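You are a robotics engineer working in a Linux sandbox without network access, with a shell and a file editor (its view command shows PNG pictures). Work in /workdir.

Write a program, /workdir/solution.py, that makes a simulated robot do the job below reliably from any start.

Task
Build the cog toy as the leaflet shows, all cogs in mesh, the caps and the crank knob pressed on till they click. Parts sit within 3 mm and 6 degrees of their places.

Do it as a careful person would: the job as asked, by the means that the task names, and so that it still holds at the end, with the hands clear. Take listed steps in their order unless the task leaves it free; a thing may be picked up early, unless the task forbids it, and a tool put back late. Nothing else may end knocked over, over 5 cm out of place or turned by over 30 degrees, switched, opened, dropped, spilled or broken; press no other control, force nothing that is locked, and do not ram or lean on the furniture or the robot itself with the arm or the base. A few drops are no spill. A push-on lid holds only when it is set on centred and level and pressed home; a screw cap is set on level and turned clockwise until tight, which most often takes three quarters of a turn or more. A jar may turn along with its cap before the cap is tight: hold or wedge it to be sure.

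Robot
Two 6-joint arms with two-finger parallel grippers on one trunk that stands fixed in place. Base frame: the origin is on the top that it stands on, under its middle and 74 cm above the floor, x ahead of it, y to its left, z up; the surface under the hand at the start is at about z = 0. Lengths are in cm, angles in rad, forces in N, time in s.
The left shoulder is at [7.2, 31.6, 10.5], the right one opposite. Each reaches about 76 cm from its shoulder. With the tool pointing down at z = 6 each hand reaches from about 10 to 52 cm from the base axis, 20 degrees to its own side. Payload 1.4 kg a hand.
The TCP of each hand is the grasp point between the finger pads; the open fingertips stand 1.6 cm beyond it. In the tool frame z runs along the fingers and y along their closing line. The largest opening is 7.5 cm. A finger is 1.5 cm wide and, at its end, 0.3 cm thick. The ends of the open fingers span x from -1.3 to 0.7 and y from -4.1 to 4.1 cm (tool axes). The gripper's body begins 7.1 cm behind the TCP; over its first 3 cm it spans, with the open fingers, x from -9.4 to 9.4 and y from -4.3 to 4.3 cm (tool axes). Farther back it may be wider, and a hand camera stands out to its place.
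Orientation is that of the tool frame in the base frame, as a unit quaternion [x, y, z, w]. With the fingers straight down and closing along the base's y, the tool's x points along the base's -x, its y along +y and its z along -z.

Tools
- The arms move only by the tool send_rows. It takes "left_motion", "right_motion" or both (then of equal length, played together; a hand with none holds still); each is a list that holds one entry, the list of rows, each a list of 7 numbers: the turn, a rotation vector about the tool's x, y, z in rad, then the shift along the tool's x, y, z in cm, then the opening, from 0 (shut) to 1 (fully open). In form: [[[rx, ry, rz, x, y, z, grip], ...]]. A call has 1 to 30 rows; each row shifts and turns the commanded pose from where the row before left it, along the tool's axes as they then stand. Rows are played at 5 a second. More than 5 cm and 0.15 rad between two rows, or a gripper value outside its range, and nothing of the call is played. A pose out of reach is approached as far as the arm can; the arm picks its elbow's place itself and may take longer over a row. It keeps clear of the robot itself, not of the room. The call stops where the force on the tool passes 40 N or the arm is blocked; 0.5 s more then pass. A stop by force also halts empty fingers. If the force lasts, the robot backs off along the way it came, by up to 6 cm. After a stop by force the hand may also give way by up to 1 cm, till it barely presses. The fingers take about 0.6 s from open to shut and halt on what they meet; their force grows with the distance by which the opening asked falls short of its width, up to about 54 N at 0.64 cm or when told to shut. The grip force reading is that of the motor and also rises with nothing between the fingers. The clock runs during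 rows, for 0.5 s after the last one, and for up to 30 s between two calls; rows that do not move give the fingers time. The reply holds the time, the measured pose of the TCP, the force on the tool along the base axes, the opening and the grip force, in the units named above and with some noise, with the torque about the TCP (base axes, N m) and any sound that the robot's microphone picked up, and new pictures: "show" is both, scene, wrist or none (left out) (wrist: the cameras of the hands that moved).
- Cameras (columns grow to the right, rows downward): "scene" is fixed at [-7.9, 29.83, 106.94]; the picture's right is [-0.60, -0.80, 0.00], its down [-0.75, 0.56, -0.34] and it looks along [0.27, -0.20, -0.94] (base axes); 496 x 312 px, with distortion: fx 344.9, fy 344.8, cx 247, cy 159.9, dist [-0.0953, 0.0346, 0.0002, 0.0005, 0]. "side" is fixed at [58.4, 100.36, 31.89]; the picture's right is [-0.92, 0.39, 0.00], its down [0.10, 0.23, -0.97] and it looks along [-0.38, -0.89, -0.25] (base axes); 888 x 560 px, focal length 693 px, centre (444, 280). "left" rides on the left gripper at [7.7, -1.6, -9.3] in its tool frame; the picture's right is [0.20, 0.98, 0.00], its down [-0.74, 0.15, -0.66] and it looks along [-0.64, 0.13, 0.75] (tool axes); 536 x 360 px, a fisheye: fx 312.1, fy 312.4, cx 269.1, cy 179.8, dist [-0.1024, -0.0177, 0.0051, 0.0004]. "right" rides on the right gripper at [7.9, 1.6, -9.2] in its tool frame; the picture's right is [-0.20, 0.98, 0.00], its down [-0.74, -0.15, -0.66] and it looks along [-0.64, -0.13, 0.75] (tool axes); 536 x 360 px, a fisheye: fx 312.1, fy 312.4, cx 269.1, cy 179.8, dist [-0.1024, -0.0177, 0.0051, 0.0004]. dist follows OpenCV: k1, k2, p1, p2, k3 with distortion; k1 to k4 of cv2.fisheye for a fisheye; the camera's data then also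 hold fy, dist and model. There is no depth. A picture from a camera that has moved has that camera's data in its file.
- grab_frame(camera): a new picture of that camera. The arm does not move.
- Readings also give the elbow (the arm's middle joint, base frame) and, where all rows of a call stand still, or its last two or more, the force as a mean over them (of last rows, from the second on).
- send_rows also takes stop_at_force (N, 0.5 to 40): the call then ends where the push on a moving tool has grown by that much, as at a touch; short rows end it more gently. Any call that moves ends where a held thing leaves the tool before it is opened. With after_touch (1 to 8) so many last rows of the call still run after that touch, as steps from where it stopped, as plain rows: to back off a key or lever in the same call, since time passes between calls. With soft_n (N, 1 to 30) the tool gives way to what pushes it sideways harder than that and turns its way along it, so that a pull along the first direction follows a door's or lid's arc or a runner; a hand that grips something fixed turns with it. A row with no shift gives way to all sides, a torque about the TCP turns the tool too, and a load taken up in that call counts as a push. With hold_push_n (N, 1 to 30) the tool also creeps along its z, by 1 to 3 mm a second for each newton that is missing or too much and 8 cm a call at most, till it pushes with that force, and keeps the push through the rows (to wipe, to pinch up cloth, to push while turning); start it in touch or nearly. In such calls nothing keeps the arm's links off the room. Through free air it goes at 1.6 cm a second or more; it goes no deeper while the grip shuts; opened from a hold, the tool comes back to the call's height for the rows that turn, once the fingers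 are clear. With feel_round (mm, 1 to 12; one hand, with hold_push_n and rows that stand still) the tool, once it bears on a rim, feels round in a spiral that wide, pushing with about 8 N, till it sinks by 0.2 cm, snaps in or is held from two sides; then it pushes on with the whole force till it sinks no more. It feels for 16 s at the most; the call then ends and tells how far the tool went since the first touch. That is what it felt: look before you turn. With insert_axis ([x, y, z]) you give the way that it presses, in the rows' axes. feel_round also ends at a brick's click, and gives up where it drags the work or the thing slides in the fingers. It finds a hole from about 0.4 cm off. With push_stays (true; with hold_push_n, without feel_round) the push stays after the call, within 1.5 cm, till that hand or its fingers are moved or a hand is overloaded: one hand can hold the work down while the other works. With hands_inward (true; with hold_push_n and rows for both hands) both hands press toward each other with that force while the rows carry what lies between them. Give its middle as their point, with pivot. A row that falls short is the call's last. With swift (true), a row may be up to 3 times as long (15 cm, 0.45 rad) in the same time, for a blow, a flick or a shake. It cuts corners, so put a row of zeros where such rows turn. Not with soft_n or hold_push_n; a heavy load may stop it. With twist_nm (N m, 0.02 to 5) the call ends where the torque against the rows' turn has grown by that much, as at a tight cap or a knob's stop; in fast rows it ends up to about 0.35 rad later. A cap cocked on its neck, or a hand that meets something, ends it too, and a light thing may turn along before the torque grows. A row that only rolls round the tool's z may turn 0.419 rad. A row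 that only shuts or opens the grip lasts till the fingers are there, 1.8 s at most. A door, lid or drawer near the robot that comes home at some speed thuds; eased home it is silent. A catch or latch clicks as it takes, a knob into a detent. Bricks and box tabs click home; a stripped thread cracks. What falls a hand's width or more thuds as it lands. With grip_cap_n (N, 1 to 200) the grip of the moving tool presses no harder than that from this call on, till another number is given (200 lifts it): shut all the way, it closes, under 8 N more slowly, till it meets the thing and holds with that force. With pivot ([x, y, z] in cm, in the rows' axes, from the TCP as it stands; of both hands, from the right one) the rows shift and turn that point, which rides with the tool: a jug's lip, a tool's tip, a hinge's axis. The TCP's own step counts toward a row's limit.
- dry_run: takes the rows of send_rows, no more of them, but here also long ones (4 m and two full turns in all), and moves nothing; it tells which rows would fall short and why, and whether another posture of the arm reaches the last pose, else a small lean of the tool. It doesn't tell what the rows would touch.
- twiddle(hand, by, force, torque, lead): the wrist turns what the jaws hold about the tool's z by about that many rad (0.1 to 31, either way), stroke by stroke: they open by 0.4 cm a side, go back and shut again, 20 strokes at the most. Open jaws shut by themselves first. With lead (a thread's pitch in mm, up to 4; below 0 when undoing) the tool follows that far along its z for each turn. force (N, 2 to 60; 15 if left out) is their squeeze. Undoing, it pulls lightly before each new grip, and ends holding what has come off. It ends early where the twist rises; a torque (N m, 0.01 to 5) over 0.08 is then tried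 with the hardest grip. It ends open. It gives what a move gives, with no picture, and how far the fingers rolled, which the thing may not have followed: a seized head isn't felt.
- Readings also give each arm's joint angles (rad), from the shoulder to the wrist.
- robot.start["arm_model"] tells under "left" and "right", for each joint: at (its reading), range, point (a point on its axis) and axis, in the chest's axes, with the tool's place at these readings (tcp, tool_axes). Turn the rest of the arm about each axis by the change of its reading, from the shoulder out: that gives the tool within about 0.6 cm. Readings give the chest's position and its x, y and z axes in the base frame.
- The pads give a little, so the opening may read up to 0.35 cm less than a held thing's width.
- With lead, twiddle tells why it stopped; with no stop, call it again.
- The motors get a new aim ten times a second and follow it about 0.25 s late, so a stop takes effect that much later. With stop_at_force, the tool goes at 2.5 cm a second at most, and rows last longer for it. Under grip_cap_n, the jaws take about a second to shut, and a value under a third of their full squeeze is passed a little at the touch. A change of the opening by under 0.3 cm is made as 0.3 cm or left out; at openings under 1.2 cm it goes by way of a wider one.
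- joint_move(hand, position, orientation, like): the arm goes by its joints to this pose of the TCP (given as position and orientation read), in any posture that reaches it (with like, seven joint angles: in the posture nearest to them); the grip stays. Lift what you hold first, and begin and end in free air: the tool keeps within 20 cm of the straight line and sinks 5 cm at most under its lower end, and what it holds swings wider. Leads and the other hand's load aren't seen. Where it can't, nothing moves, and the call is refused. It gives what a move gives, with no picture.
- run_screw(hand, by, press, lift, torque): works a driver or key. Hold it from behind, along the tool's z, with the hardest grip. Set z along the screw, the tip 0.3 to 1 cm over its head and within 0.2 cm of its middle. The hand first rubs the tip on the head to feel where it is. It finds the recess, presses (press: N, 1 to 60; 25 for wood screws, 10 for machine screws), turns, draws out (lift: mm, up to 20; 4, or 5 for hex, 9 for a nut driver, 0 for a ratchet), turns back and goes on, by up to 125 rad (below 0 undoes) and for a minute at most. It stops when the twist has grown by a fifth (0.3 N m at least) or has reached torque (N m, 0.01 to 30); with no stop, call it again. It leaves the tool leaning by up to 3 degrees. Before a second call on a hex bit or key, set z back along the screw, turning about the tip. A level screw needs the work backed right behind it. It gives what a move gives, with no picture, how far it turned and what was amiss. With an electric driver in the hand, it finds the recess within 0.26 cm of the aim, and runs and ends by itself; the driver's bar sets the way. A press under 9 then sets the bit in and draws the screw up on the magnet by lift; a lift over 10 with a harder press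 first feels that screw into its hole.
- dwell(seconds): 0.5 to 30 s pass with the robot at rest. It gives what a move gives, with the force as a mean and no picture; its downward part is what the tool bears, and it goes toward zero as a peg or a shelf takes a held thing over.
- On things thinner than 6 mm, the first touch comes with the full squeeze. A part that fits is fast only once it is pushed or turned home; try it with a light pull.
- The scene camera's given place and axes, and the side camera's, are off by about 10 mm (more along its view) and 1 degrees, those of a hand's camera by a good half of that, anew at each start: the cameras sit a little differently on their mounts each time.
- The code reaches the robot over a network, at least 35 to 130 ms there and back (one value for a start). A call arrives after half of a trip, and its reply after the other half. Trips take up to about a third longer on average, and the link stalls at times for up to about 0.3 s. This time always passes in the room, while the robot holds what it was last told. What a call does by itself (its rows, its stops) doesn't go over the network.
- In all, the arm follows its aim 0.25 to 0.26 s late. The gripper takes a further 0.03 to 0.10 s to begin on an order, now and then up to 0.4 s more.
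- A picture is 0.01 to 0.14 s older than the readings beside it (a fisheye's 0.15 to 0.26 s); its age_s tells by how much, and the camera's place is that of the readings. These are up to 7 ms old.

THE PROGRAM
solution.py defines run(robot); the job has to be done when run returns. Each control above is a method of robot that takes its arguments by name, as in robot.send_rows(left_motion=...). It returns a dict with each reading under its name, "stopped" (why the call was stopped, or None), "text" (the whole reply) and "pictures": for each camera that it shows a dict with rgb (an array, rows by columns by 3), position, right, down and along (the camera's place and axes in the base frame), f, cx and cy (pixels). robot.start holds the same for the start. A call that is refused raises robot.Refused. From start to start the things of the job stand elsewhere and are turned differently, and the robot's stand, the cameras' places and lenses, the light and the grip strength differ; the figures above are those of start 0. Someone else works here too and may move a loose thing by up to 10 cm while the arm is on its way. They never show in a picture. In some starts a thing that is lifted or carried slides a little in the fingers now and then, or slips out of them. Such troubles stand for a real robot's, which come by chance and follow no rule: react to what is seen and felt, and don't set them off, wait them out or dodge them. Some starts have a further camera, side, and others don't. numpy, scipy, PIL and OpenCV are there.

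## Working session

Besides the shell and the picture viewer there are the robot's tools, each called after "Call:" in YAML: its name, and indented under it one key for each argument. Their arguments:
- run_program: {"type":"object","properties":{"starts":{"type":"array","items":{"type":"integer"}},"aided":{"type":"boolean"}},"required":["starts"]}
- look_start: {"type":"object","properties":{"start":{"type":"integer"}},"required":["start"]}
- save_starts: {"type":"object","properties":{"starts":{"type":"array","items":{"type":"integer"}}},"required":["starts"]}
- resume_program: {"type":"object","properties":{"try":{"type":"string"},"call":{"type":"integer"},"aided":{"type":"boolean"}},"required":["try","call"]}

Start 0 reads:
time: 0.0
left_position: [19.4, 52.73, 11.61]
left_orientation: [-0.002, 1.0, 0.005, 0.0]
left_force: [-0.1, -0.8, 0.5]
left_moment: [0.02, -0.03, 0.02]
left_opening: 7.49
left_grasp_force: 0.1
left_joint angles: [-0.902, 0.056, 0.0, 1.805, 1.272, 1.578, -0.901]
left_elbow: [8.11, 32.71, 36.9]
right_position: [39.67, -29.67, 12.17]
right_orientation: [0.0, 1.0, 0.003, -0.013]
right_force: [-0.2, -0.6, 0.9]
right_moment: [0.0, -0.04, -0.01]
right_opening: 7.49
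right_grasp_force: 0.0
right_joint angles: [0.007, 0.452, 0.0, 1.286, 1.429, 1.566, 0.007]
right_elbow: [19.52, -29.9, 34.21]
chest position: [0.0, 0.0, 10.51]
chest axes: [[1.0, 0.0, 0.0], [0.0, 1.0, 0.0], [0.0, 0.0, 1.0]]
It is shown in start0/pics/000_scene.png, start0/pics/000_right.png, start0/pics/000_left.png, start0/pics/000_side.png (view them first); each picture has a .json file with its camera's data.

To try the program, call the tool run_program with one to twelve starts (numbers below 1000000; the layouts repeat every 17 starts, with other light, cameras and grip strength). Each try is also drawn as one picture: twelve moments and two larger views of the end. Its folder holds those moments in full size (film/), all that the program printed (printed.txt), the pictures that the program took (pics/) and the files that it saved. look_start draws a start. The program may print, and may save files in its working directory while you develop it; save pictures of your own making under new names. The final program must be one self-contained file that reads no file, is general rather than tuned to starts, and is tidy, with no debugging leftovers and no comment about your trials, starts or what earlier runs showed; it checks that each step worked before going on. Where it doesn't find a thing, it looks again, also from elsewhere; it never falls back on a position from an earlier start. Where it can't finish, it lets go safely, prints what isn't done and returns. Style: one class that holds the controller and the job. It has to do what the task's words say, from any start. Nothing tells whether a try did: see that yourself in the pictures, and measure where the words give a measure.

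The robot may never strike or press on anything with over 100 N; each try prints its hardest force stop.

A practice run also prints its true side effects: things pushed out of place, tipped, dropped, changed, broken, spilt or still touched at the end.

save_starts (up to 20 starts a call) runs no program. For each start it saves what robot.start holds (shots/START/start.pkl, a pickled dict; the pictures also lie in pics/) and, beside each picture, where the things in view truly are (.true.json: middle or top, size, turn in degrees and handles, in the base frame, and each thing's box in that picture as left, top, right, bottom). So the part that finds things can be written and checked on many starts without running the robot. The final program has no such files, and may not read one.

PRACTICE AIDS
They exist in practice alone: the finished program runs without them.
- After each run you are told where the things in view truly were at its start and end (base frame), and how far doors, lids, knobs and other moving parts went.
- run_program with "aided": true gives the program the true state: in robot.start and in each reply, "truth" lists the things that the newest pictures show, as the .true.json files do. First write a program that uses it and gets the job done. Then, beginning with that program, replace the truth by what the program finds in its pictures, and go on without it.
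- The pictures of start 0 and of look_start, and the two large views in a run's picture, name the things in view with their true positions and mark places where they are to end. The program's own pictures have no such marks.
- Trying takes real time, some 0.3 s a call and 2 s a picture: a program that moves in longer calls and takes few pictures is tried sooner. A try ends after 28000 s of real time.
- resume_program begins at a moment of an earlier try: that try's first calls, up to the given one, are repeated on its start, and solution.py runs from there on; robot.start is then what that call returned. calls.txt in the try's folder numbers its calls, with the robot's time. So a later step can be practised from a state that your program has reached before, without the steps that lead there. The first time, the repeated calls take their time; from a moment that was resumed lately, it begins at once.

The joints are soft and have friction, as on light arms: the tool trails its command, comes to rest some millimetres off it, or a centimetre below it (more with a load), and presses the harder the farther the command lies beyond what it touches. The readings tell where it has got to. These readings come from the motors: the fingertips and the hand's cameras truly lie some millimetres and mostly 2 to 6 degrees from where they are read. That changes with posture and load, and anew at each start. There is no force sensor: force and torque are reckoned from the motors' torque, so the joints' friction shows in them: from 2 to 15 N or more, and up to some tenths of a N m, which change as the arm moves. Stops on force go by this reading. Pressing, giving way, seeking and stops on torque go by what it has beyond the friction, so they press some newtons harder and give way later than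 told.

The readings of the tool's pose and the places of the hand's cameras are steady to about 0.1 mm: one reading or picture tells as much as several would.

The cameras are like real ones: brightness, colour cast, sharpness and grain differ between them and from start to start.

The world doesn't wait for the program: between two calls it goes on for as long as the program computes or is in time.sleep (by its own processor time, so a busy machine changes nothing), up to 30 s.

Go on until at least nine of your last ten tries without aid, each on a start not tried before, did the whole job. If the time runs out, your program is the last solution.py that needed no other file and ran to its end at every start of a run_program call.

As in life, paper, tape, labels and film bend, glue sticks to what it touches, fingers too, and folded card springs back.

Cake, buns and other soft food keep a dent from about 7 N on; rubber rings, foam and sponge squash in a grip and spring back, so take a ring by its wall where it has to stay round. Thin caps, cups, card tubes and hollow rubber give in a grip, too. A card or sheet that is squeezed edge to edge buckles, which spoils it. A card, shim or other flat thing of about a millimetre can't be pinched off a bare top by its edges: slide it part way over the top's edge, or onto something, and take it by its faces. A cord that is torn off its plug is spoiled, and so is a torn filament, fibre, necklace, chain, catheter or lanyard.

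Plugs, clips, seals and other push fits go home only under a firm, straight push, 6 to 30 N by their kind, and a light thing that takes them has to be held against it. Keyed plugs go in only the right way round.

```bash
cd /workdir; ls -laR . | head -50; for f in start0/pics/*.json; do echo $f; cat $f; echo; done; nproc; free -g; python3 -c "import cv2, scipy, numpy; print(cv2.__version__, scipy.__version__, numpy.__version__)"; python3 --version
```

```text
.:
total 16
drwxr-xr-x  4 agent agent 4096 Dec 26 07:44 .
drwxr-xr-x 22 root  root  4096 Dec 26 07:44 ..
drwxr-xr-x  2 agent agent 4096 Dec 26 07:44 pics
drwxr-xr-x  3 agent agent 4096 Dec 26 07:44 start0

./pics:
total 8
drwxr-xr-x 2 agent agent 4096 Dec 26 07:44 .
drwxr-xr-x 4 agent agent 4096 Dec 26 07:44 ..

./start0:
total 12
drwxr-xr-x 3 agent agent 4096 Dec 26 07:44 .
drwxr-xr-x 4 agent agent 4096 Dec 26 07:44 ..
drwxr-xr-x 2 agent agent 4096 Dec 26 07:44 pics

./start0/pics:
total 1508
drwxr-xr-x 2 agent agent   4096 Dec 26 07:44 .
drwxr-xr-x 3 agent agent   4096 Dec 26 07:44 ..
-rw-r--r-- 1 agent agent    272 Jan  1  1970 000_left.json
-rw-r--r-- 1 agent agent 221293 Jan  1  1970 000_left.png
-rw-r--r-- 1 agent agent    275 Jan  1  1970 000_right.json
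-rw-r--r-- 1 agent agent 265508 Jan  1  1970 000_right.png
-rw-r--r-- 1 agent agent    273 Jan  1  1970 000_scene.json
-rw-r--r-- 1 agent agent 269266 Jan  1  1970 000_scene.png
-rw-r--r-- 1 agent agent    195 Jan  1  1970 000_side.json
-rw-r--r-- 1 agent agent 755393 Jan  1  1970 000_side.png
start0/pics/000_left.json
{"position": [11.64, 51.05, 20.86], "right": [-0.2056, 0.9785, 0.0118], "down": [0.7388, 0.1473, 0.6576], "along": [0.6418, 0.1439, -0.7533], "f": 312.1, "cx": 269.1, "cy": 179.8, "fy": 312.4, "dist": [-0.1024, -0.0177, 0.0051, 0.0004], "model": "fisheye", "age_s": 0.244}
start0/pics/000_right.json
{"position": [31.96, -28.14, 21.52], "right": [0.2027, 0.9792, -0.0004], "down": [0.7567, -0.1564, 0.6347], "along": [0.6214, -0.1289, -0.7728], "f": 312.1, "cx": 269.1, "cy": 179.8, "fy": 312.4, "dist": [-0.1024, -0.0177, 0.0051, 0.0004], "model": "fisheye", "age_s": 0.172}
start0/pics/000_scene.json
{"position": [-7.9, 29.83, 106.94], "right": [-0.6001, -0.7999, 0.0], "down": [-0.7527, 0.5646, -0.3387], "along": [0.271, -0.2033, -0.9409], "f": 344.9, "cx": 247.0, "cy": 159.9, "fy": 344.8, "dist": [-0.0953, 0.0346, 0.0002, 0.0005, 0], "model": "radial", "age_s": 0.066}
start0/pics/000_side.json
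{"position": [58.4, 100.36, 31.89], "right": [-0.9209, 0.3897, 0.0], "down": [0.0991, 0.2343, -0.9671], "along": [-0.3769, -0.8906, -0.2544], "f": 693.4, "cx": 444.0, "cy": 280.0, "age_s": 0.071}
2
               total        used        free      shared  buff/cache   available
Mem:               3           0           3           0           0           3
Swap:              0           0           0
4.12.0 1.16.1 2.3.5
Python 3.13.15
```

View /workdir/start0/pics/000_scene.png

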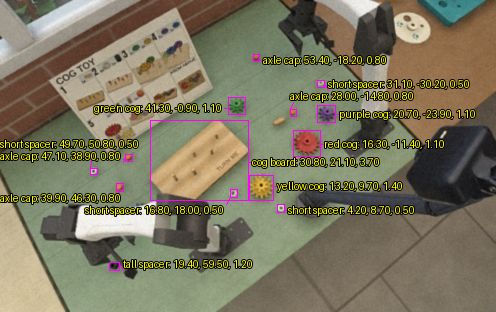

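View /workdir/start0/pics/000_right.png

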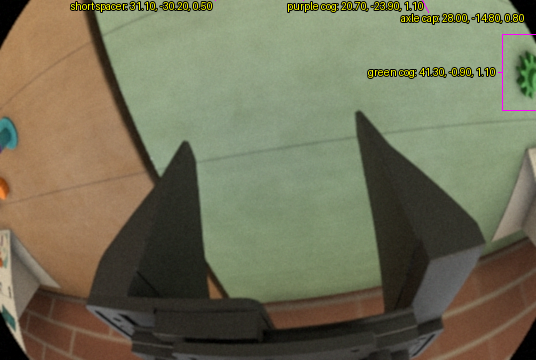

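View /workdir/start0/pics/000_left.png

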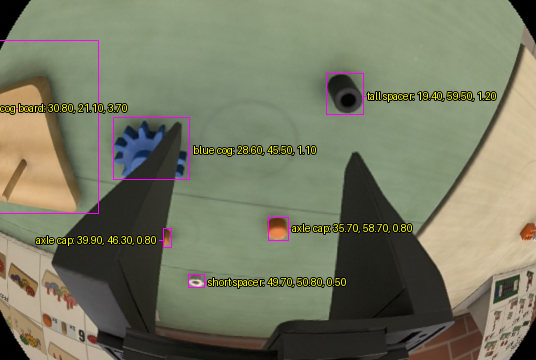

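View /workdir/start0/pics/000_side.png

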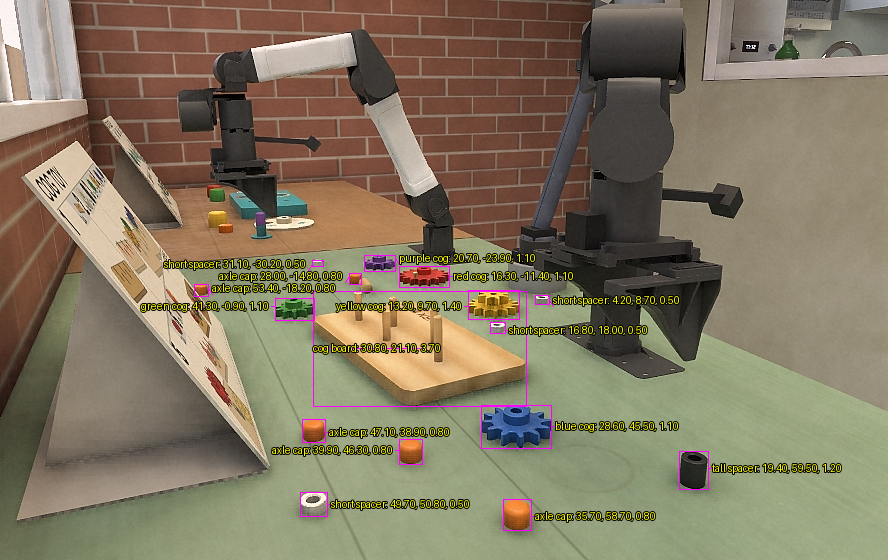

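Call:
save_starts:
  starts: [0,1,2,3,4,5,6,7,8,9,10,11,12,13,14,15,16]

```text
shots/0: start.pkl, pics/000_scene.true.json, pics/000_right.true.json, pics/000_left.true.json, pics/000_side.true.json
shots/1: start.pkl, pics/000_scene.true.json, pics/000_right.true.json, pics/000_left.true.json, pics/000_side.true.json
shots/2: start.pkl, pics/000_scene.true.json, pics/000_right.true.json, pics/000_left.true.json, pics/000_side.true.json
shots/3: start.pkl, pics/000_scene.true.json, pics/000_right.true.json, pics/000_left.true.json, pics/000_side.true.json
shots/4: start.pkl, pics/000_scene.true.json, pics/000_right.true.json, pics/000_left.true.json, pics/000_side.true.json
shots/5: start.pkl, pics/000_scene.true.json, pics/000_right.true.json, pics/000_left.true.json, pics/000_side.true.json
shots/6: start.pkl, pics/000_scene.true.json, pics/000_right.true.json, pics/000_left.true.json, pics/000_side.true.json
shots/7: start.pkl, pics/000_scene.true.json, pics/000_right.true.json, pics/000_left.true.json, pics/000_side.true.json
shots/8: start.pkl, pics/000_scene.true.json, pics/000_right.true.json, pics/000_left.true.json, pics/000_side.true.json
shots/9: start.pkl, pics/000_scene.true.json, pics/000_right.true.json, pics/000_left.true.json, pics/000_side.true.json
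shots/10: start.pkl, pics/000_scene.true.json, pics/000_right.true.json, pics/000_left.true.json, pics/000_side.true.json
shots/11: start.pkl, pics/000_scene.true.json, pics/000_right.true.json, pics/000_left.true.json, pics/000_side.true.json
shots/12: start.pkl, pics/000_scene.true.json, pics/000_right.true.json, pics/000_left.true.json, pics/000_side.true.json
shots/13: start.pkl, pics/000_scene.true.json, pics/000_right.true.json, pics/000_left.true.json, pics/000_side.true.json
shots/14: start.pkl, pics/000_scene.true.json, pics/000_right.true.json, pics/000_left.true.json, pics/000_side.true.json
shots/15: start.pkl, pics/000_scene.true.json, pics/000_right.true.json, pics/000_left.true.json, pics/000_side.true.json
shots/16: start.pkl, pics/000_scene.true.json, pics/000_right.true.json, pics/000_left.true.json, pics/000_side.true.json
```

```bash
cd /workdir; ls shots/0/pics; cat shots/0/pics/000_scene.true.json; echo; python3 -c "
import pickle
d=pickle.load(open('shots/0/start.pkl','rb'))
for k,v in d.items():
    if k=='pictures':
        for c,p in v.items(): print(c,{kk:(vv if kk!='rgb' else vv.shape) for kk,vv in p.items()})
    else: print(k,':',v)
"
```

```text
000_left.json
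000_left.png
000_left.true.json
000_right.json
000_right.png
000_right.true.json
000_scene.json
000_scene.png
000_scene.true.json
000_side.json
000_side.png
000_side.true.json
{"time_s": 0.0, "things": [{"name": "cog board", "centre": [30.8, 21.1, 3.7], "size": [29.6, 16.0, 7.5], "yaw": -82.0, "tilt": 0, "foot_top_z": [0.0, 7.5], "box": [150, 120, 248, 200]}, {"name": "red cog", "centre": [16.3, -11.4, 1.1], "size": [8.8, 8.8, 2.2], "yaw": 36.0, "tilt": 0, "foot_top_z": [0.0, 2.2], "box": [293, 130, 320, 156]}, {"name": "tall spacer", "centre": [19.4, 59.5, 1.2], "size": [2.0, 2.0, 2.4], "yaw": 150.0, "tilt": 0, "foot_top_z": [0.0, 2.4], "box": [109, 262, 119, 270]}, {"name": "yellow cog", "centre": [13.2, 9.7, 1.4], "size": [7.8, 7.7, 2.7], "yaw": 172.0, "tilt": 0, "foot_top_z": [0.0, 2.7], "box": [249, 175, 273, 200]}, {"name": "short spacer", "centre": [49.7, 50.8, 0.5], "size": [2.0, 2.0, 0.9], "yaw": -96.0, "tilt": 0, "foot_top_z": [0.0, 0.9], "box": [90, 168, 97, 174]}, {"name": "green cog", "centre": [41.3, -0.9, 1.1], "size": [5.8, 5.6, 2.2], "yaw": 9.0, "tilt": 0, "foot_top_z": [0.0, 2.2], "box": [228, 97, 245, 114]}, {"name": "short spacer", "centre": [16.8, 18.0, 0.5], "size": [2.0, 2.0, 0.9], "yaw": 142.0, "tilt": 0, "foot_top_z": [0.0, 0.9], "box": [230, 189, 237, 197]}, {"name": "blue cog", "centre": [28.6, 45.5, 1.1], "size": [6.8, 6.8, 2.2], "yaw": -111.0, "tilt": 0, "foot_top_z": [0.0, 2.2]}, {"name": "short spacer", "centre": [4.2, 8.7, 0.5], "size": [2.0, 2.0, 0.9], "yaw": 146.0, "tilt": 0, "foot_top_z": [0.0, 0.9], "box": [277, 204, 284, 212]}, {"name": "purple cog", "centre": [20.7, -23.9, 1.1], "size": [5.8, 5.6, 2.2], "yaw": 122.0, "tilt": 0, "foot_top_z": [0.0, 2.2], "box": [317, 105, 335, 122]}, {"name": "short spacer", "centre": [31.1, -30.2, 0.5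], "size": [2.0, 2.0, 0.9], "yaw": 15.0, "tilt": 0, "foot_top_z": [0.0, 0.9], "box": [317, 80, 324, 87]}, {"name": "axle cap", "centre": [35.7, 58.7, 0.8], "size": [2.1, 2.1, 1.5], "yaw": 93.0, "tilt": 0, "foot_top_z": [0.0, 1.5]}, {"name": "axle cap", "centre": [47.1, 38.9, 0.8], "size": [2.1, 2.1, 1.5], "yaw": -16.0, "tilt": 0, "foot_top_z": [0.0, 1.5], "box": [125, 154, 132, 161]}, {"name": "axle cap", "centre": [39.9, 46.3, 0.8], "size": [2.1, 2.1, 1.5], "yaw": 10.0, "tilt": 0, "foot_top_z": [0.0, 1.5], "box": [116, 183, 123, 191]}, {"name": "axle cap", "centre": [53.4, -18.2, 0.8], "size": [2.1, 2.1, 1.5], "yaw": 172.0, "tilt": 0, "foot_top_z": [0.0, 1.5], "box": [253, 54, 259, 61]}, {"name": "axle cap", "centre": [28.0, -14.8, 0.8], "size": [2.1, 2.1, 1.5], "yaw": 52.0, "tilt": 0, "foot_top_z": [0.0, 1.5], "box": [290, 109, 296, 116]}]}
stopped : None
text : time: 0.0
left_position: [19.4, 52.73, 11.61]
left_orientation: [-0.002, 1.0, 0.005, 0.0]
left_force: [-0.1, -0.8, 0.5]
left_moment: [0.02, -0.03, 0.02]
left_opening: 7.49
left_grasp_force: 0.1
left_joint angles: [-0.902, 0.056, 0.0, 1.805, 1.272, 1.578, -0.901]
left_elbow: [8.11, 32.71, 36.9]
right_position: [39.67, -29.67, 12.17]
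right_orientation: [0.0, 1.0, 0.003, -0.013]
right_force: [-0.2, -0.6, 0.9]
right_moment: [0.0, -0.04, -0.01]
right_opening: 7.49
right_grasp_force: 0.0
right_joint angles: [0.007, 0.452, 0.0, 1.286, 1.429, 1.566, 0.007]
right_elbow: [19.52, -29.9, 34.21]
chest position: [0.0, 0.0, 10.51]
chest axes: [[1.0, 0.0, 0.0], [0.0, 1.0, 0.0], [0.0, 0.0, 1.0]]
time : 0.0
left_position : [19.4, 52.73, 11.61]
left_orientation : [-0.002, 1.0, 0.005, 0.0]
left_force : [-0.1, -0.8, 0.5]
left_moment : [0.02, -0.03, 0.02]
left_opening : 7.49
left_grasp_force : 0.1
left_joint angles : [-0.902, 0.056, 0.0, 1.805, 1.272, 1.578, -0.901]
left_elbow : [8.11, 32.71, 36.9]
right_position : [39.67, -29.67, 12.17]
right_orientation : [0.0, 1.0, 0.003, -0.013]
right_force : [-0.2, -0.6, 0.9]
right_moment : [0.0, -0.04, -0.01]
right_opening : 7.49
right_grasp_force : 0.0
right_joint angles : [0.007, 0.452, 0.0, 1.286, 1.429, 1.566, 0.007]
right_elbow : [19.52, -29.9, 34.21]
chest position : [0.0, 0.0, 10.51]
chest axes : [[1.0, 0.0, 0.0], [0.0, 1.0, 0.0], [0.0, 0.0, 1.0]]
scene {'position': array([ -7.9 ,  29.83, 106.94]), 'right': array([-0.6001, -0.7999,  0.    ]), 'down': array([-0.7527,  0.5646, -0.3387]), 'along': array([ 0.271 , -0.2033, -0.9409]), 'f': 344.9, 'cx': 247.0, 'cy': 159.9, 'fy': 344.8, 'dist': array([-0.0953,  0.0346,  0.0002,  0.0005,  0.    ]), 'model': 'radial', 'age_s': 0.066, 'rgb': (312, 496, 3)}
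right {'position': array([ 31.96, -28.14,  21.52]), 'right': array([ 2.027e-01,  9.792e-01, -4.000e-04]), 'down': array([ 0.7567, -0.1564,  0.6347]), 'along': array([ 0.6214, -0.1289, -0.7728]), 'f': 312.1, 'cx': 269.1, 'cy': 179.8, 'fy': 312.4, 'dist': array([-0.1024, -0.0177,  0.0051,  0.0004]), 'model': 'fisheye', 'age_s': 0.172, 'rgb': (360, 536, 3)}
left {'position': array([11.64, 51.05, 20.86]), 'right': array([-0.2056,  0.9785,  0.0118]), 'down': array([0.7388, 0.1473, 0.6576]), 'along': array([ 0.6418,  0.1439, -0.7533]), 'f': 312.1, 'cx': 269.1, 'cy': 179.8, 'fy': 312.4, 'dist': array([-0.1024, -0.0177,  0.0051,  0.0004]), 'model': 'fisheye', 'age_s': 0.244, 'rgb': (360, 536, 3)}
side {'position': array([ 58.4 , 100.36,  31.89]), 'right': array([-0.9209,  0.3897,  0.    ]), 'down': array([ 0.0991,  0.2343, -0.9671]), 'along': array([-0.3769, -0.8906, -0.2544]), 'f': 693.4, 'cx': 444.0, 'cy': 280.0, 'age_s': 0.071, 'rgb': (560, 888, 3)}
arm_model : {'left': {'at': [-0.90286, 0.0555, 0.0, 1.80432, 1.27287, 1.57743, -0.90007], 'range': [[-2.58309, 3.01942], [-1.53589, 2.05949], [0.0, 0.0], [0.03491, 3.05433], [-1.53589, 1.53589], [0.03491, 3.10669], [-2.05949, 2.05949]], 'point': [[6.0, 30.0, -4.09], [7.24, 31.57, 0.0], [7.24, 31.57, 0.0], [8.15, 32.72, 26.36], [23.75, 52.5, 25.13], [26.24, 55.65, 17.77], [23.79, 52.59, 14.2]], 'axis': [[0.0, 0.0, -1.0], [-0.7852, 0.6193, 0.0], [0.0, 0.0, 0.0], [-0.7852, 0.6193, 0.0], [-0.7852, 0.6193, 0.0], [0.6193, 0.7851, 0.0089], [-0.0003, -0.0112, 0.9999]], 'slides': [False, False, False, False, False, False, False], 'tcp': [19.39, 52.73, 1.1], 'tool_axes': [[-1.0, -0.0029, -0.0003], [-0.0029, 0.9999, 0.0112], [0.0003, 0.0112, -0.9999]]}, 'right': {'at': [0.00663, 0.45239, 0.0, 1.28578, 1.43012, 1.56591, 0.00646], 'range': [[-2.58309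, 3.01942], [-1.53589, 2.05949], [0.0, 0.0], [0.03491, 3.05433], [-1.53589, 1.53589], [0.03491, 3.10669], [-2.05949, 2.05949]], 'point': [[6.0, -30.0, -4.09], [8.0, -29.98, 0.0], [8.0, -29.98, 0.0], [19.54, -29.91, 23.75], [44.7, -29.74, 25.58], [48.45, -29.72, 18.07], [44.4, -29.73, 14.65]], 'axis': [[0.0, 0.0, 1.0], [-0.0066, 1.0, 0.0], [0.0, 0.0, 0.0], [-0.0066, 1.0, 0.0], [-0.0066, 1.0, 0.0], [-0.9996, -0.0066, 0.0269], [-0.0269, 0.0047, -0.9996]], 'slides': [False, False, False, False, False, False, False], 'tcp': [39.65, -29.67, 1.68], 'tool_axes': [[-0.9996, -0.0001, 0.0269], [0.0, 1.0, 0.0047], [-0.0269, 0.0047, -0.9996]]}}
```

```bash
cd /workdir; mkdir -p v; python3 -c "
import cv2, numpy as np, glob, json
ims=[cv2.imread(f'shots/{i}/pics/000_scene.png') for i in range(17)]
print([im.shape for im in ims])
for k in range(0,17,6):
    sub=[cv2.resize(im,(744,468),interpolation=cv2.INTER_CUBIC) for im in ims[k:k+6]]
    while len(sub)<6: sub.append(np.zeros_like(sub[0]))
    cv2.imwrite(f'v/scene_{k}.png',np.vstack([np.hstack(sub[j:j+2]) for j in (0,2,4)]))
for i in range(17):
    th={}
    for f in glob.glob(f'shots/{i}/pics/*.true.json'):
        for t in json.load(open(f))['things']:
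            th[(t['name'],tuple(t['centre']))]=t
    print(i, json.load(open(f'shots/{i}/pics/000_scene.json'))['position'])
    for k,t in sorted(th.items()): print('   ',t['name'],t['centre'],t['size'],t['yaw'],t['tilt'],{kk:v for kk,v in t.items() if kk not in ('name','centre','size','yaw','tilt','box','foot_top_z')})
" | head -120
```

```text
[(312, 496, 3), (312, 496, 3), (312, 496, 3), (312, 496, 3), (312, 496, 3), (312, 496, 3), (312, 496, 3), (312, 496, 3), (312, 496, 3), (312, 496, 3), (312, 496, 3), (312, 496, 3), (312, 496, 3), (312, 496, 3), (312, 496, 3), (312, 496, 3), (312, 496, 3)]
0 [-7.9, 29.83, 106.94]
    axle cap [28.0, -14.8, 0.8] [2.1, 2.1, 1.5] 52.0 0 {}
    axle cap [35.7, 58.7, 0.8] [2.1, 2.1, 1.5] 93.0 0 {}
    axle cap [39.9, 46.3, 0.8] [2.1, 2.1, 1.5] 10.0 0 {}
    axle cap [47.1, 38.9, 0.8] [2.1, 2.1, 1.5] -16.0 0 {}
    axle cap [53.4, -18.2, 0.8] [2.1, 2.1, 1.5] 172.0 0 {}
    blue cog [28.6, 45.5, 1.1] [6.8, 6.8, 2.2] -111.0 0 {}
    cog board [30.8, 21.1, 3.7] [29.6, 16.0, 7.5] -82.0 0 {}
    green cog [41.3, -0.9, 1.1] [5.8, 5.6, 2.2] 9.0 0 {}
    purple cog [20.7, -23.9, 1.1] [5.8, 5.6, 2.2] 122.0 0 {}
    red cog [16.3, -11.4, 1.1] [8.8, 8.8, 2.2] 36.0 0 {}
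    short spacer [4.2, 8.7, 0.5] [2.0, 2.0, 0.9] 146.0 0 {}
    short spacer [16.8, 18.0, 0.5] [2.0, 2.0, 0.9] 142.0 0 {}
    short spacer [31.1, -30.2, 0.5] [2.0, 2.0, 0.9] 15.0 0 {}
    short spacer [49.7, 50.8, 0.5] [2.0, 2.0, 0.9] -96.0 0 {}
    tall spacer [19.4, 59.5, 1.2] [2.0, 2.0, 2.4] 150.0 0 {}
    yellow cog [13.2, 9.7, 1.4] [7.8, 7.7, 2.7] 172.0 0 {}
1 [-6.48, -35.95, 113.02]
    axle cap [32.1, -47.1, 0.8] [2.1, 2.1, 1.5] 165.0 0 {}
    axle cap [42.9, 11.3, 0.8] [2.1, 2.1, 1.5] 0.0 0 {}
    axle cap [47.1, 29.4, 0.8] [2.1, 2.1, 1.5] -46.0 0 {}
    axle cap [48.2, 8.2, 0.8] [2.1, 2.1, 1.5] -8.0 0 {}
    axle cap [54.9, -39.6, 0.8] [2.1, 2.1, 1.5] 4.0 0 {}
    blue cog [33.8, 29.2, 1.1] [6.8, 6.8, 2.2] 119.0 0 {}
    cog board [26.5, -12.8, 3.7] [29.6, 16.0, 7.5] -92.0 0 {}
    green cog [32.9, -37.4, 1.1] [5.8, 5.6, 2.2] -152.0 0 {}
    purple cog [53.6, -48.8, 1.1] [5.8, 5.6, 2.2] -124.0 0 {}
    red cog [22.0, -36.6, 1.1] [8.8, 8.8, 2.2] 11.0 0 {}
    short spacer [28.8, 13.9, 0.5] [2.0, 2.0, 0.9] -50.0 0 {}
    short spacer [41.0, -33.6, 0.5] [2.0, 2.0, 0.9] 111.0 0 {}
    short spacer [42.7, -0.3, 0.5] [2.0, 2.0, 0.9] -28.0 0 {}
    short spacer [49.1, -16.0, 0.5] [2.0, 2.0, 0.9] 61.0 0 {}
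    tall spacer [9.5, 10.4, 1.2] [2.0, 2.0, 2.4] -100.0 0 {}
    yellow cog [11.3, -3.6, 1.4] [7.8, 7.7, 2.7] -73.0 0 {}
2 [-15.17, 4.99, 108.2]
    axle cap [18.8, 23.6, 0.8] [2.1, 2.1, 1.5] 91.0 0 {}
    axle cap [19.2, -20.4, 0.8] [2.1, 2.1, 1.5] -146.0 0 {}
    axle cap [35.1, -38.7, 0.8] [2.1, 2.1, 1.5] 165.0 0 {}
    axle cap [37.6, 22.6, 0.8] [2.1, 2.1, 1.5] 176.0 0 {}
    axle cap [37.7, 30.8, 0.8] [2.1, 2.1, 1.5] 150.0 0 {}
    blue cog [18.1, 41.3, 1.1] [6.8, 6.8, 2.2] 75.0 0 {}
    cog board [22.9, -0.6, 3.7] [29.6, 16.0, 7.5] -103.0 0 {}
    green cog [39.4, -24.8, 1.1] [5.8, 5.6, 2.2] 0.0 0 {}
    purple cog [47.1, -6.9, 1.1] [5.8, 5.6, 2.2] -62.0 0 {}
    red cog [46.7, -36.4, 1.1] [8.8, 8.8, 2.2] -103.0 0 {}
    short spacer [11.9, 23.5, 0.5] [2.0, 2.0, 0.9] 74.0 0 {}
    short spacer [14.3, -29.1, 0.5] [2.0, 2.0, 0.9] 34.0 0 {}
    short spacer [35.9, -31.2, 0.5] [2.0, 2.0, 0.9] 150.0 0 {}
    short spacer [38.9, 36.5, 0.5] [2.0, 2.0, 0.9] -115.0 0 {}
    tall spacer [8.8, 14.0, 1.2] [2.0, 2.0, 2.4] -39.0 0 {}
    yellow cog [40.3, 9.1, 1.4] [7.8, 7.7, 2.7] -106.0 0 {}
3 [0.19, 17.09, 113.96]
    axle cap [8.8, 55.1, 0.8] [2.1, 2.1, 1.5] -174.0 0 {}
    axle cap [25.8, 52.1, 0.8] [2.1, 2.1, 1.5] 178.0 0 {}
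    axle cap [29.4, -7.7, 0.8] [2.1, 2.1, 1.5] -26.0 0 {}
    axle cap [40.9, 9.8, 0.8] [2.1, 2.1, 1.5] 137.0 0 {}
    axle cap [44.9, 40.5, 0.8] [2.1, 2.1, 1.5] 120.0 0 {}
    blue cog [8.0, 44.8, 1.1] [6.8, 6.8, 2.2] -14.0 0 {}
    cog board [28.8, 19.7, 3.7] [29.6, 16.0, 7.5] -88.0 0 {}
    green cog [12.6, -16.7, 1.1] [5.8, 5.6, 2.2] 49.0 0 {}
    purple cog [51.3, -11.3, 1.1] [5.8, 5.6, 2.2] -170.0 0 {}
    red cog [18.7, -3.3, 1.1] [8.8, 8.8, 2.2] -100.0 0 {}
    short spacer [12.8, 18.2, 0.5] [2.0, 2.0, 0.9] -161.0 0 {}
    short spacer [36.7, 58.8, 0.5] [2.0, 2.0, 0.9] 144.0 0 {}
    short spacer [37.5, 52.6, 0.5] [2.0, 2.0, 0.9] 180.0 0 {}
    short spacer [39.4, -0.2, 0.5] [2.0, 2.0, 0.9] 115.0 0 {}
    tall spacer [19.6, 48.5, 1.2] [2.0, 2.0, 2.4] 132.0 0 {}
    yellow cog [44.8, 30.1, 1.4] [7.8, 7.7, 2.7] 127.0 0 {}
4 [-14.73, -54.09, 98.39]
    axle cap [17.8, 22.9, 0.8] [2.1, 2.1, 1.5] -82.0 0 {}
    axle cap [18.0, -2.5, 0.8] [2.1, 2.1, 1.5] -49.0 0 {}
    axle cap [34.7, -37.6, 0.8] [2.1, 2.1, 1.5] 63.0 0 {}
    axle cap [44.1, 15.0, 0.8] [2.1, 2.1, 1.5] -173.0 0 {}
    axle cap [46.3, -30.1, 0.8] [2.1, 2.1, 1.5] 99.0 0 {}
    blue cog [25.5, 14.6, 1.1] [6.8, 6.8, 2.2] -29.0 0 {}
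    cog board [29.9, -13.5, 3.7] [29.6, 16.0, 7.5] -90.0 0 {}
    green cog [25.0, -52.8, 1.1] [5.8, 5.6, 2.2] 26.0 0 {}
    purple cog [18.8, -36.3, 1.1] [5.8, 5.6, 2.2] 144.0 0 {}
    red cog [14.3, -17.0, 1.1] [8.8, 8.8, 2.2] -83.0 0 {}
    short spacer [34.7, -33.4, 0.5] [2.0, 2.0, 0.9] 160.0 0 {}
    short spacer [35.7, 5.4, 0.5] [2.0, 2.0, 0.9] -39.0 0 {}
    short spacer [40.1, 10.0, 0.5] [2.0, 2.0, 0.9] -73.0 0 {}
    short spacer [53.7, -43.0, 0.5] [2.0, 2.0, 0.9] 63.0 0 {}
    tall spacer [38.7, 14.7, 1.2] [2.0, 2.0, 2.4] -175.0 0 {}
    yellow cog [34.6, 29.7, 1.4] [7.8, 7.7, 2.7] -29.0 0 {}
5 [-10.15, -4.96, 108.4]
    axle cap [11.4, -16.0, 0.8] [2.1, 2.1, 1.5] -138.0 0 {}
    axle cap [26.1, 28.1, 0.8] [2.1, 2.1, 1.5] 66.0 0 {}
    axle cap [37.5, 23.6, 0.8] [2.1, 2.1, 1.5] -109.0 0 {}
    axle cap [46.7, -56.0, 0.8] [2.1, 2.1, 1.5] 22.0 0 {}
    axle cap [47.7, 4.0, 0.8] [2.1, 2.1, 1.5] 16.0 0 {}
    blue cog [39.9, 15.9, 1.1] [6.8, 6.8, 2.2] 111.0 0 {}
    cog board [33.1, -11.7, 3.7] [29.6, 16.0, 7.5] -92.0 0 {}
    green cog [23.2, -58.0, 1.1] [5.8, 5.6, 2.2] 75.0 0 {}
    purple cog [53.2, -52.7, 1.1] [5.8, 5.6, 2.2] 73.0 0 {}
    red cog [21.9, -41.1, 1.1] [8.8, 8.8, 2.2] -97.0 0 {}
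    short spacer [31.3, -30.5, 0.5] [2.0, 2.0, 0.9] -41.0 0 {}
    short spacer [36.2, 34.6, 0.5] [2.0, 2.0, 0.9] -158.0 0 {}
    short spacer [44.7, -25.1, 0.5] [2.0, 2.0, 0.9] 152.0 0 {}
    short spacer [49.8, -13.1, 0.5] [2.0, 2.0, 0.9] -124.0 0 {}
    tall spacer [7.4, -8.1, 1.2] [2.0, 2.0, 2.4] 75.0 0 {}
    yellow cog [25.1, 19.9, 1.4] [7.8, 7.7, 2.7] 14.0 0 {}
6 [40.87, -70.93, 137.77]
    axle cap [28.5, 12.0, 0.8] [2.1, 2.1, 1.5] -48.0 0 {}
    axle cap [37.0, 15.2, 0.8] [2.1, 2.1, 1.5] -63.0 0 {}
    axle cap [37.6, 5.1, 0.8] [2.1, 2.1, 1.5] -7.0 0 {}
    axle cap [52.4, -26.0, 0.8] [2.1, 2.1, 1.5] 124.0 0 {}
    axle cap [67.5, -24.6, 0.8] [2.1, 2.1, 1.5] -83.0 0 {}
    blue cog [15.2, 23.6, 1.1] [6.8, 6.8, 2.2] -148.0 0 {}
    cog board [37.0, -15.9, 3.7] [29.6, 16.0, 7.5] -45.0 0 {}
    green cog [55.4, -50.9, 1.1] [5.8, 5.6, 2.2] 169.0 0 {}
    purple cog [40.9, -38.9, 1.1] [5.8, 5.6, 2.2] 60.0 0 {}
    red cog [66.0, -43.9, 1.1] [8.8, 8.8, 2.2] 162.0 0 {}
    short spacer [7.6, 7.2, 0.5] [2.0, 2.0, 0.9] 19.0 0 {}
    short spacer [21.8, 6.6, 0.5] [2.0, 2.0, 0.9] -47.0 0 {}
    short spacer [42.7, -49.0, 0.5] [2.0, 2.0, 0.9] 161.0 0 {}
    short spacer [58.6, -31.1, 0.5] [2.0, 2.0, 0.9] -82.0 0 {}
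    tall spacer [44.6, -1.2, 1.2] [2.0, 2.0, 2.4] -92.0 0 {}
    yellow cog [12.4, -6.3, 1.4] [7.8, 7.7, 2.7] 157.0 0 {}Traceback (most recent call last):
  File "<string>", line 15, in <module>
    for k,t in sorted(th.items()): print('   ',t['name'],t['centre'],t['size'],t['yaw'],t['tilt'],{kk:v for kk,v in t.items() if kk not in ('name','centre','size','yaw','tilt','box','foot_top_z')})
                                   ~~~~~^^^^^^^^^^^^^^^^^^^^^^^^^^^^^^^^^^^^^^^^^^^^^^^^^^^^^^^^^^^^^^^^^^^^^^^^^^^^^^^^^^^^^^^^^^^^^^^^^^^^^^^^^^^^^^^^^^^^^^^^^^^^^^^^^^^^^^^^^^^^^^^^^^^^^^^^^^^^^
BrokenPipeError: [Errno 32] Broken pipe
```

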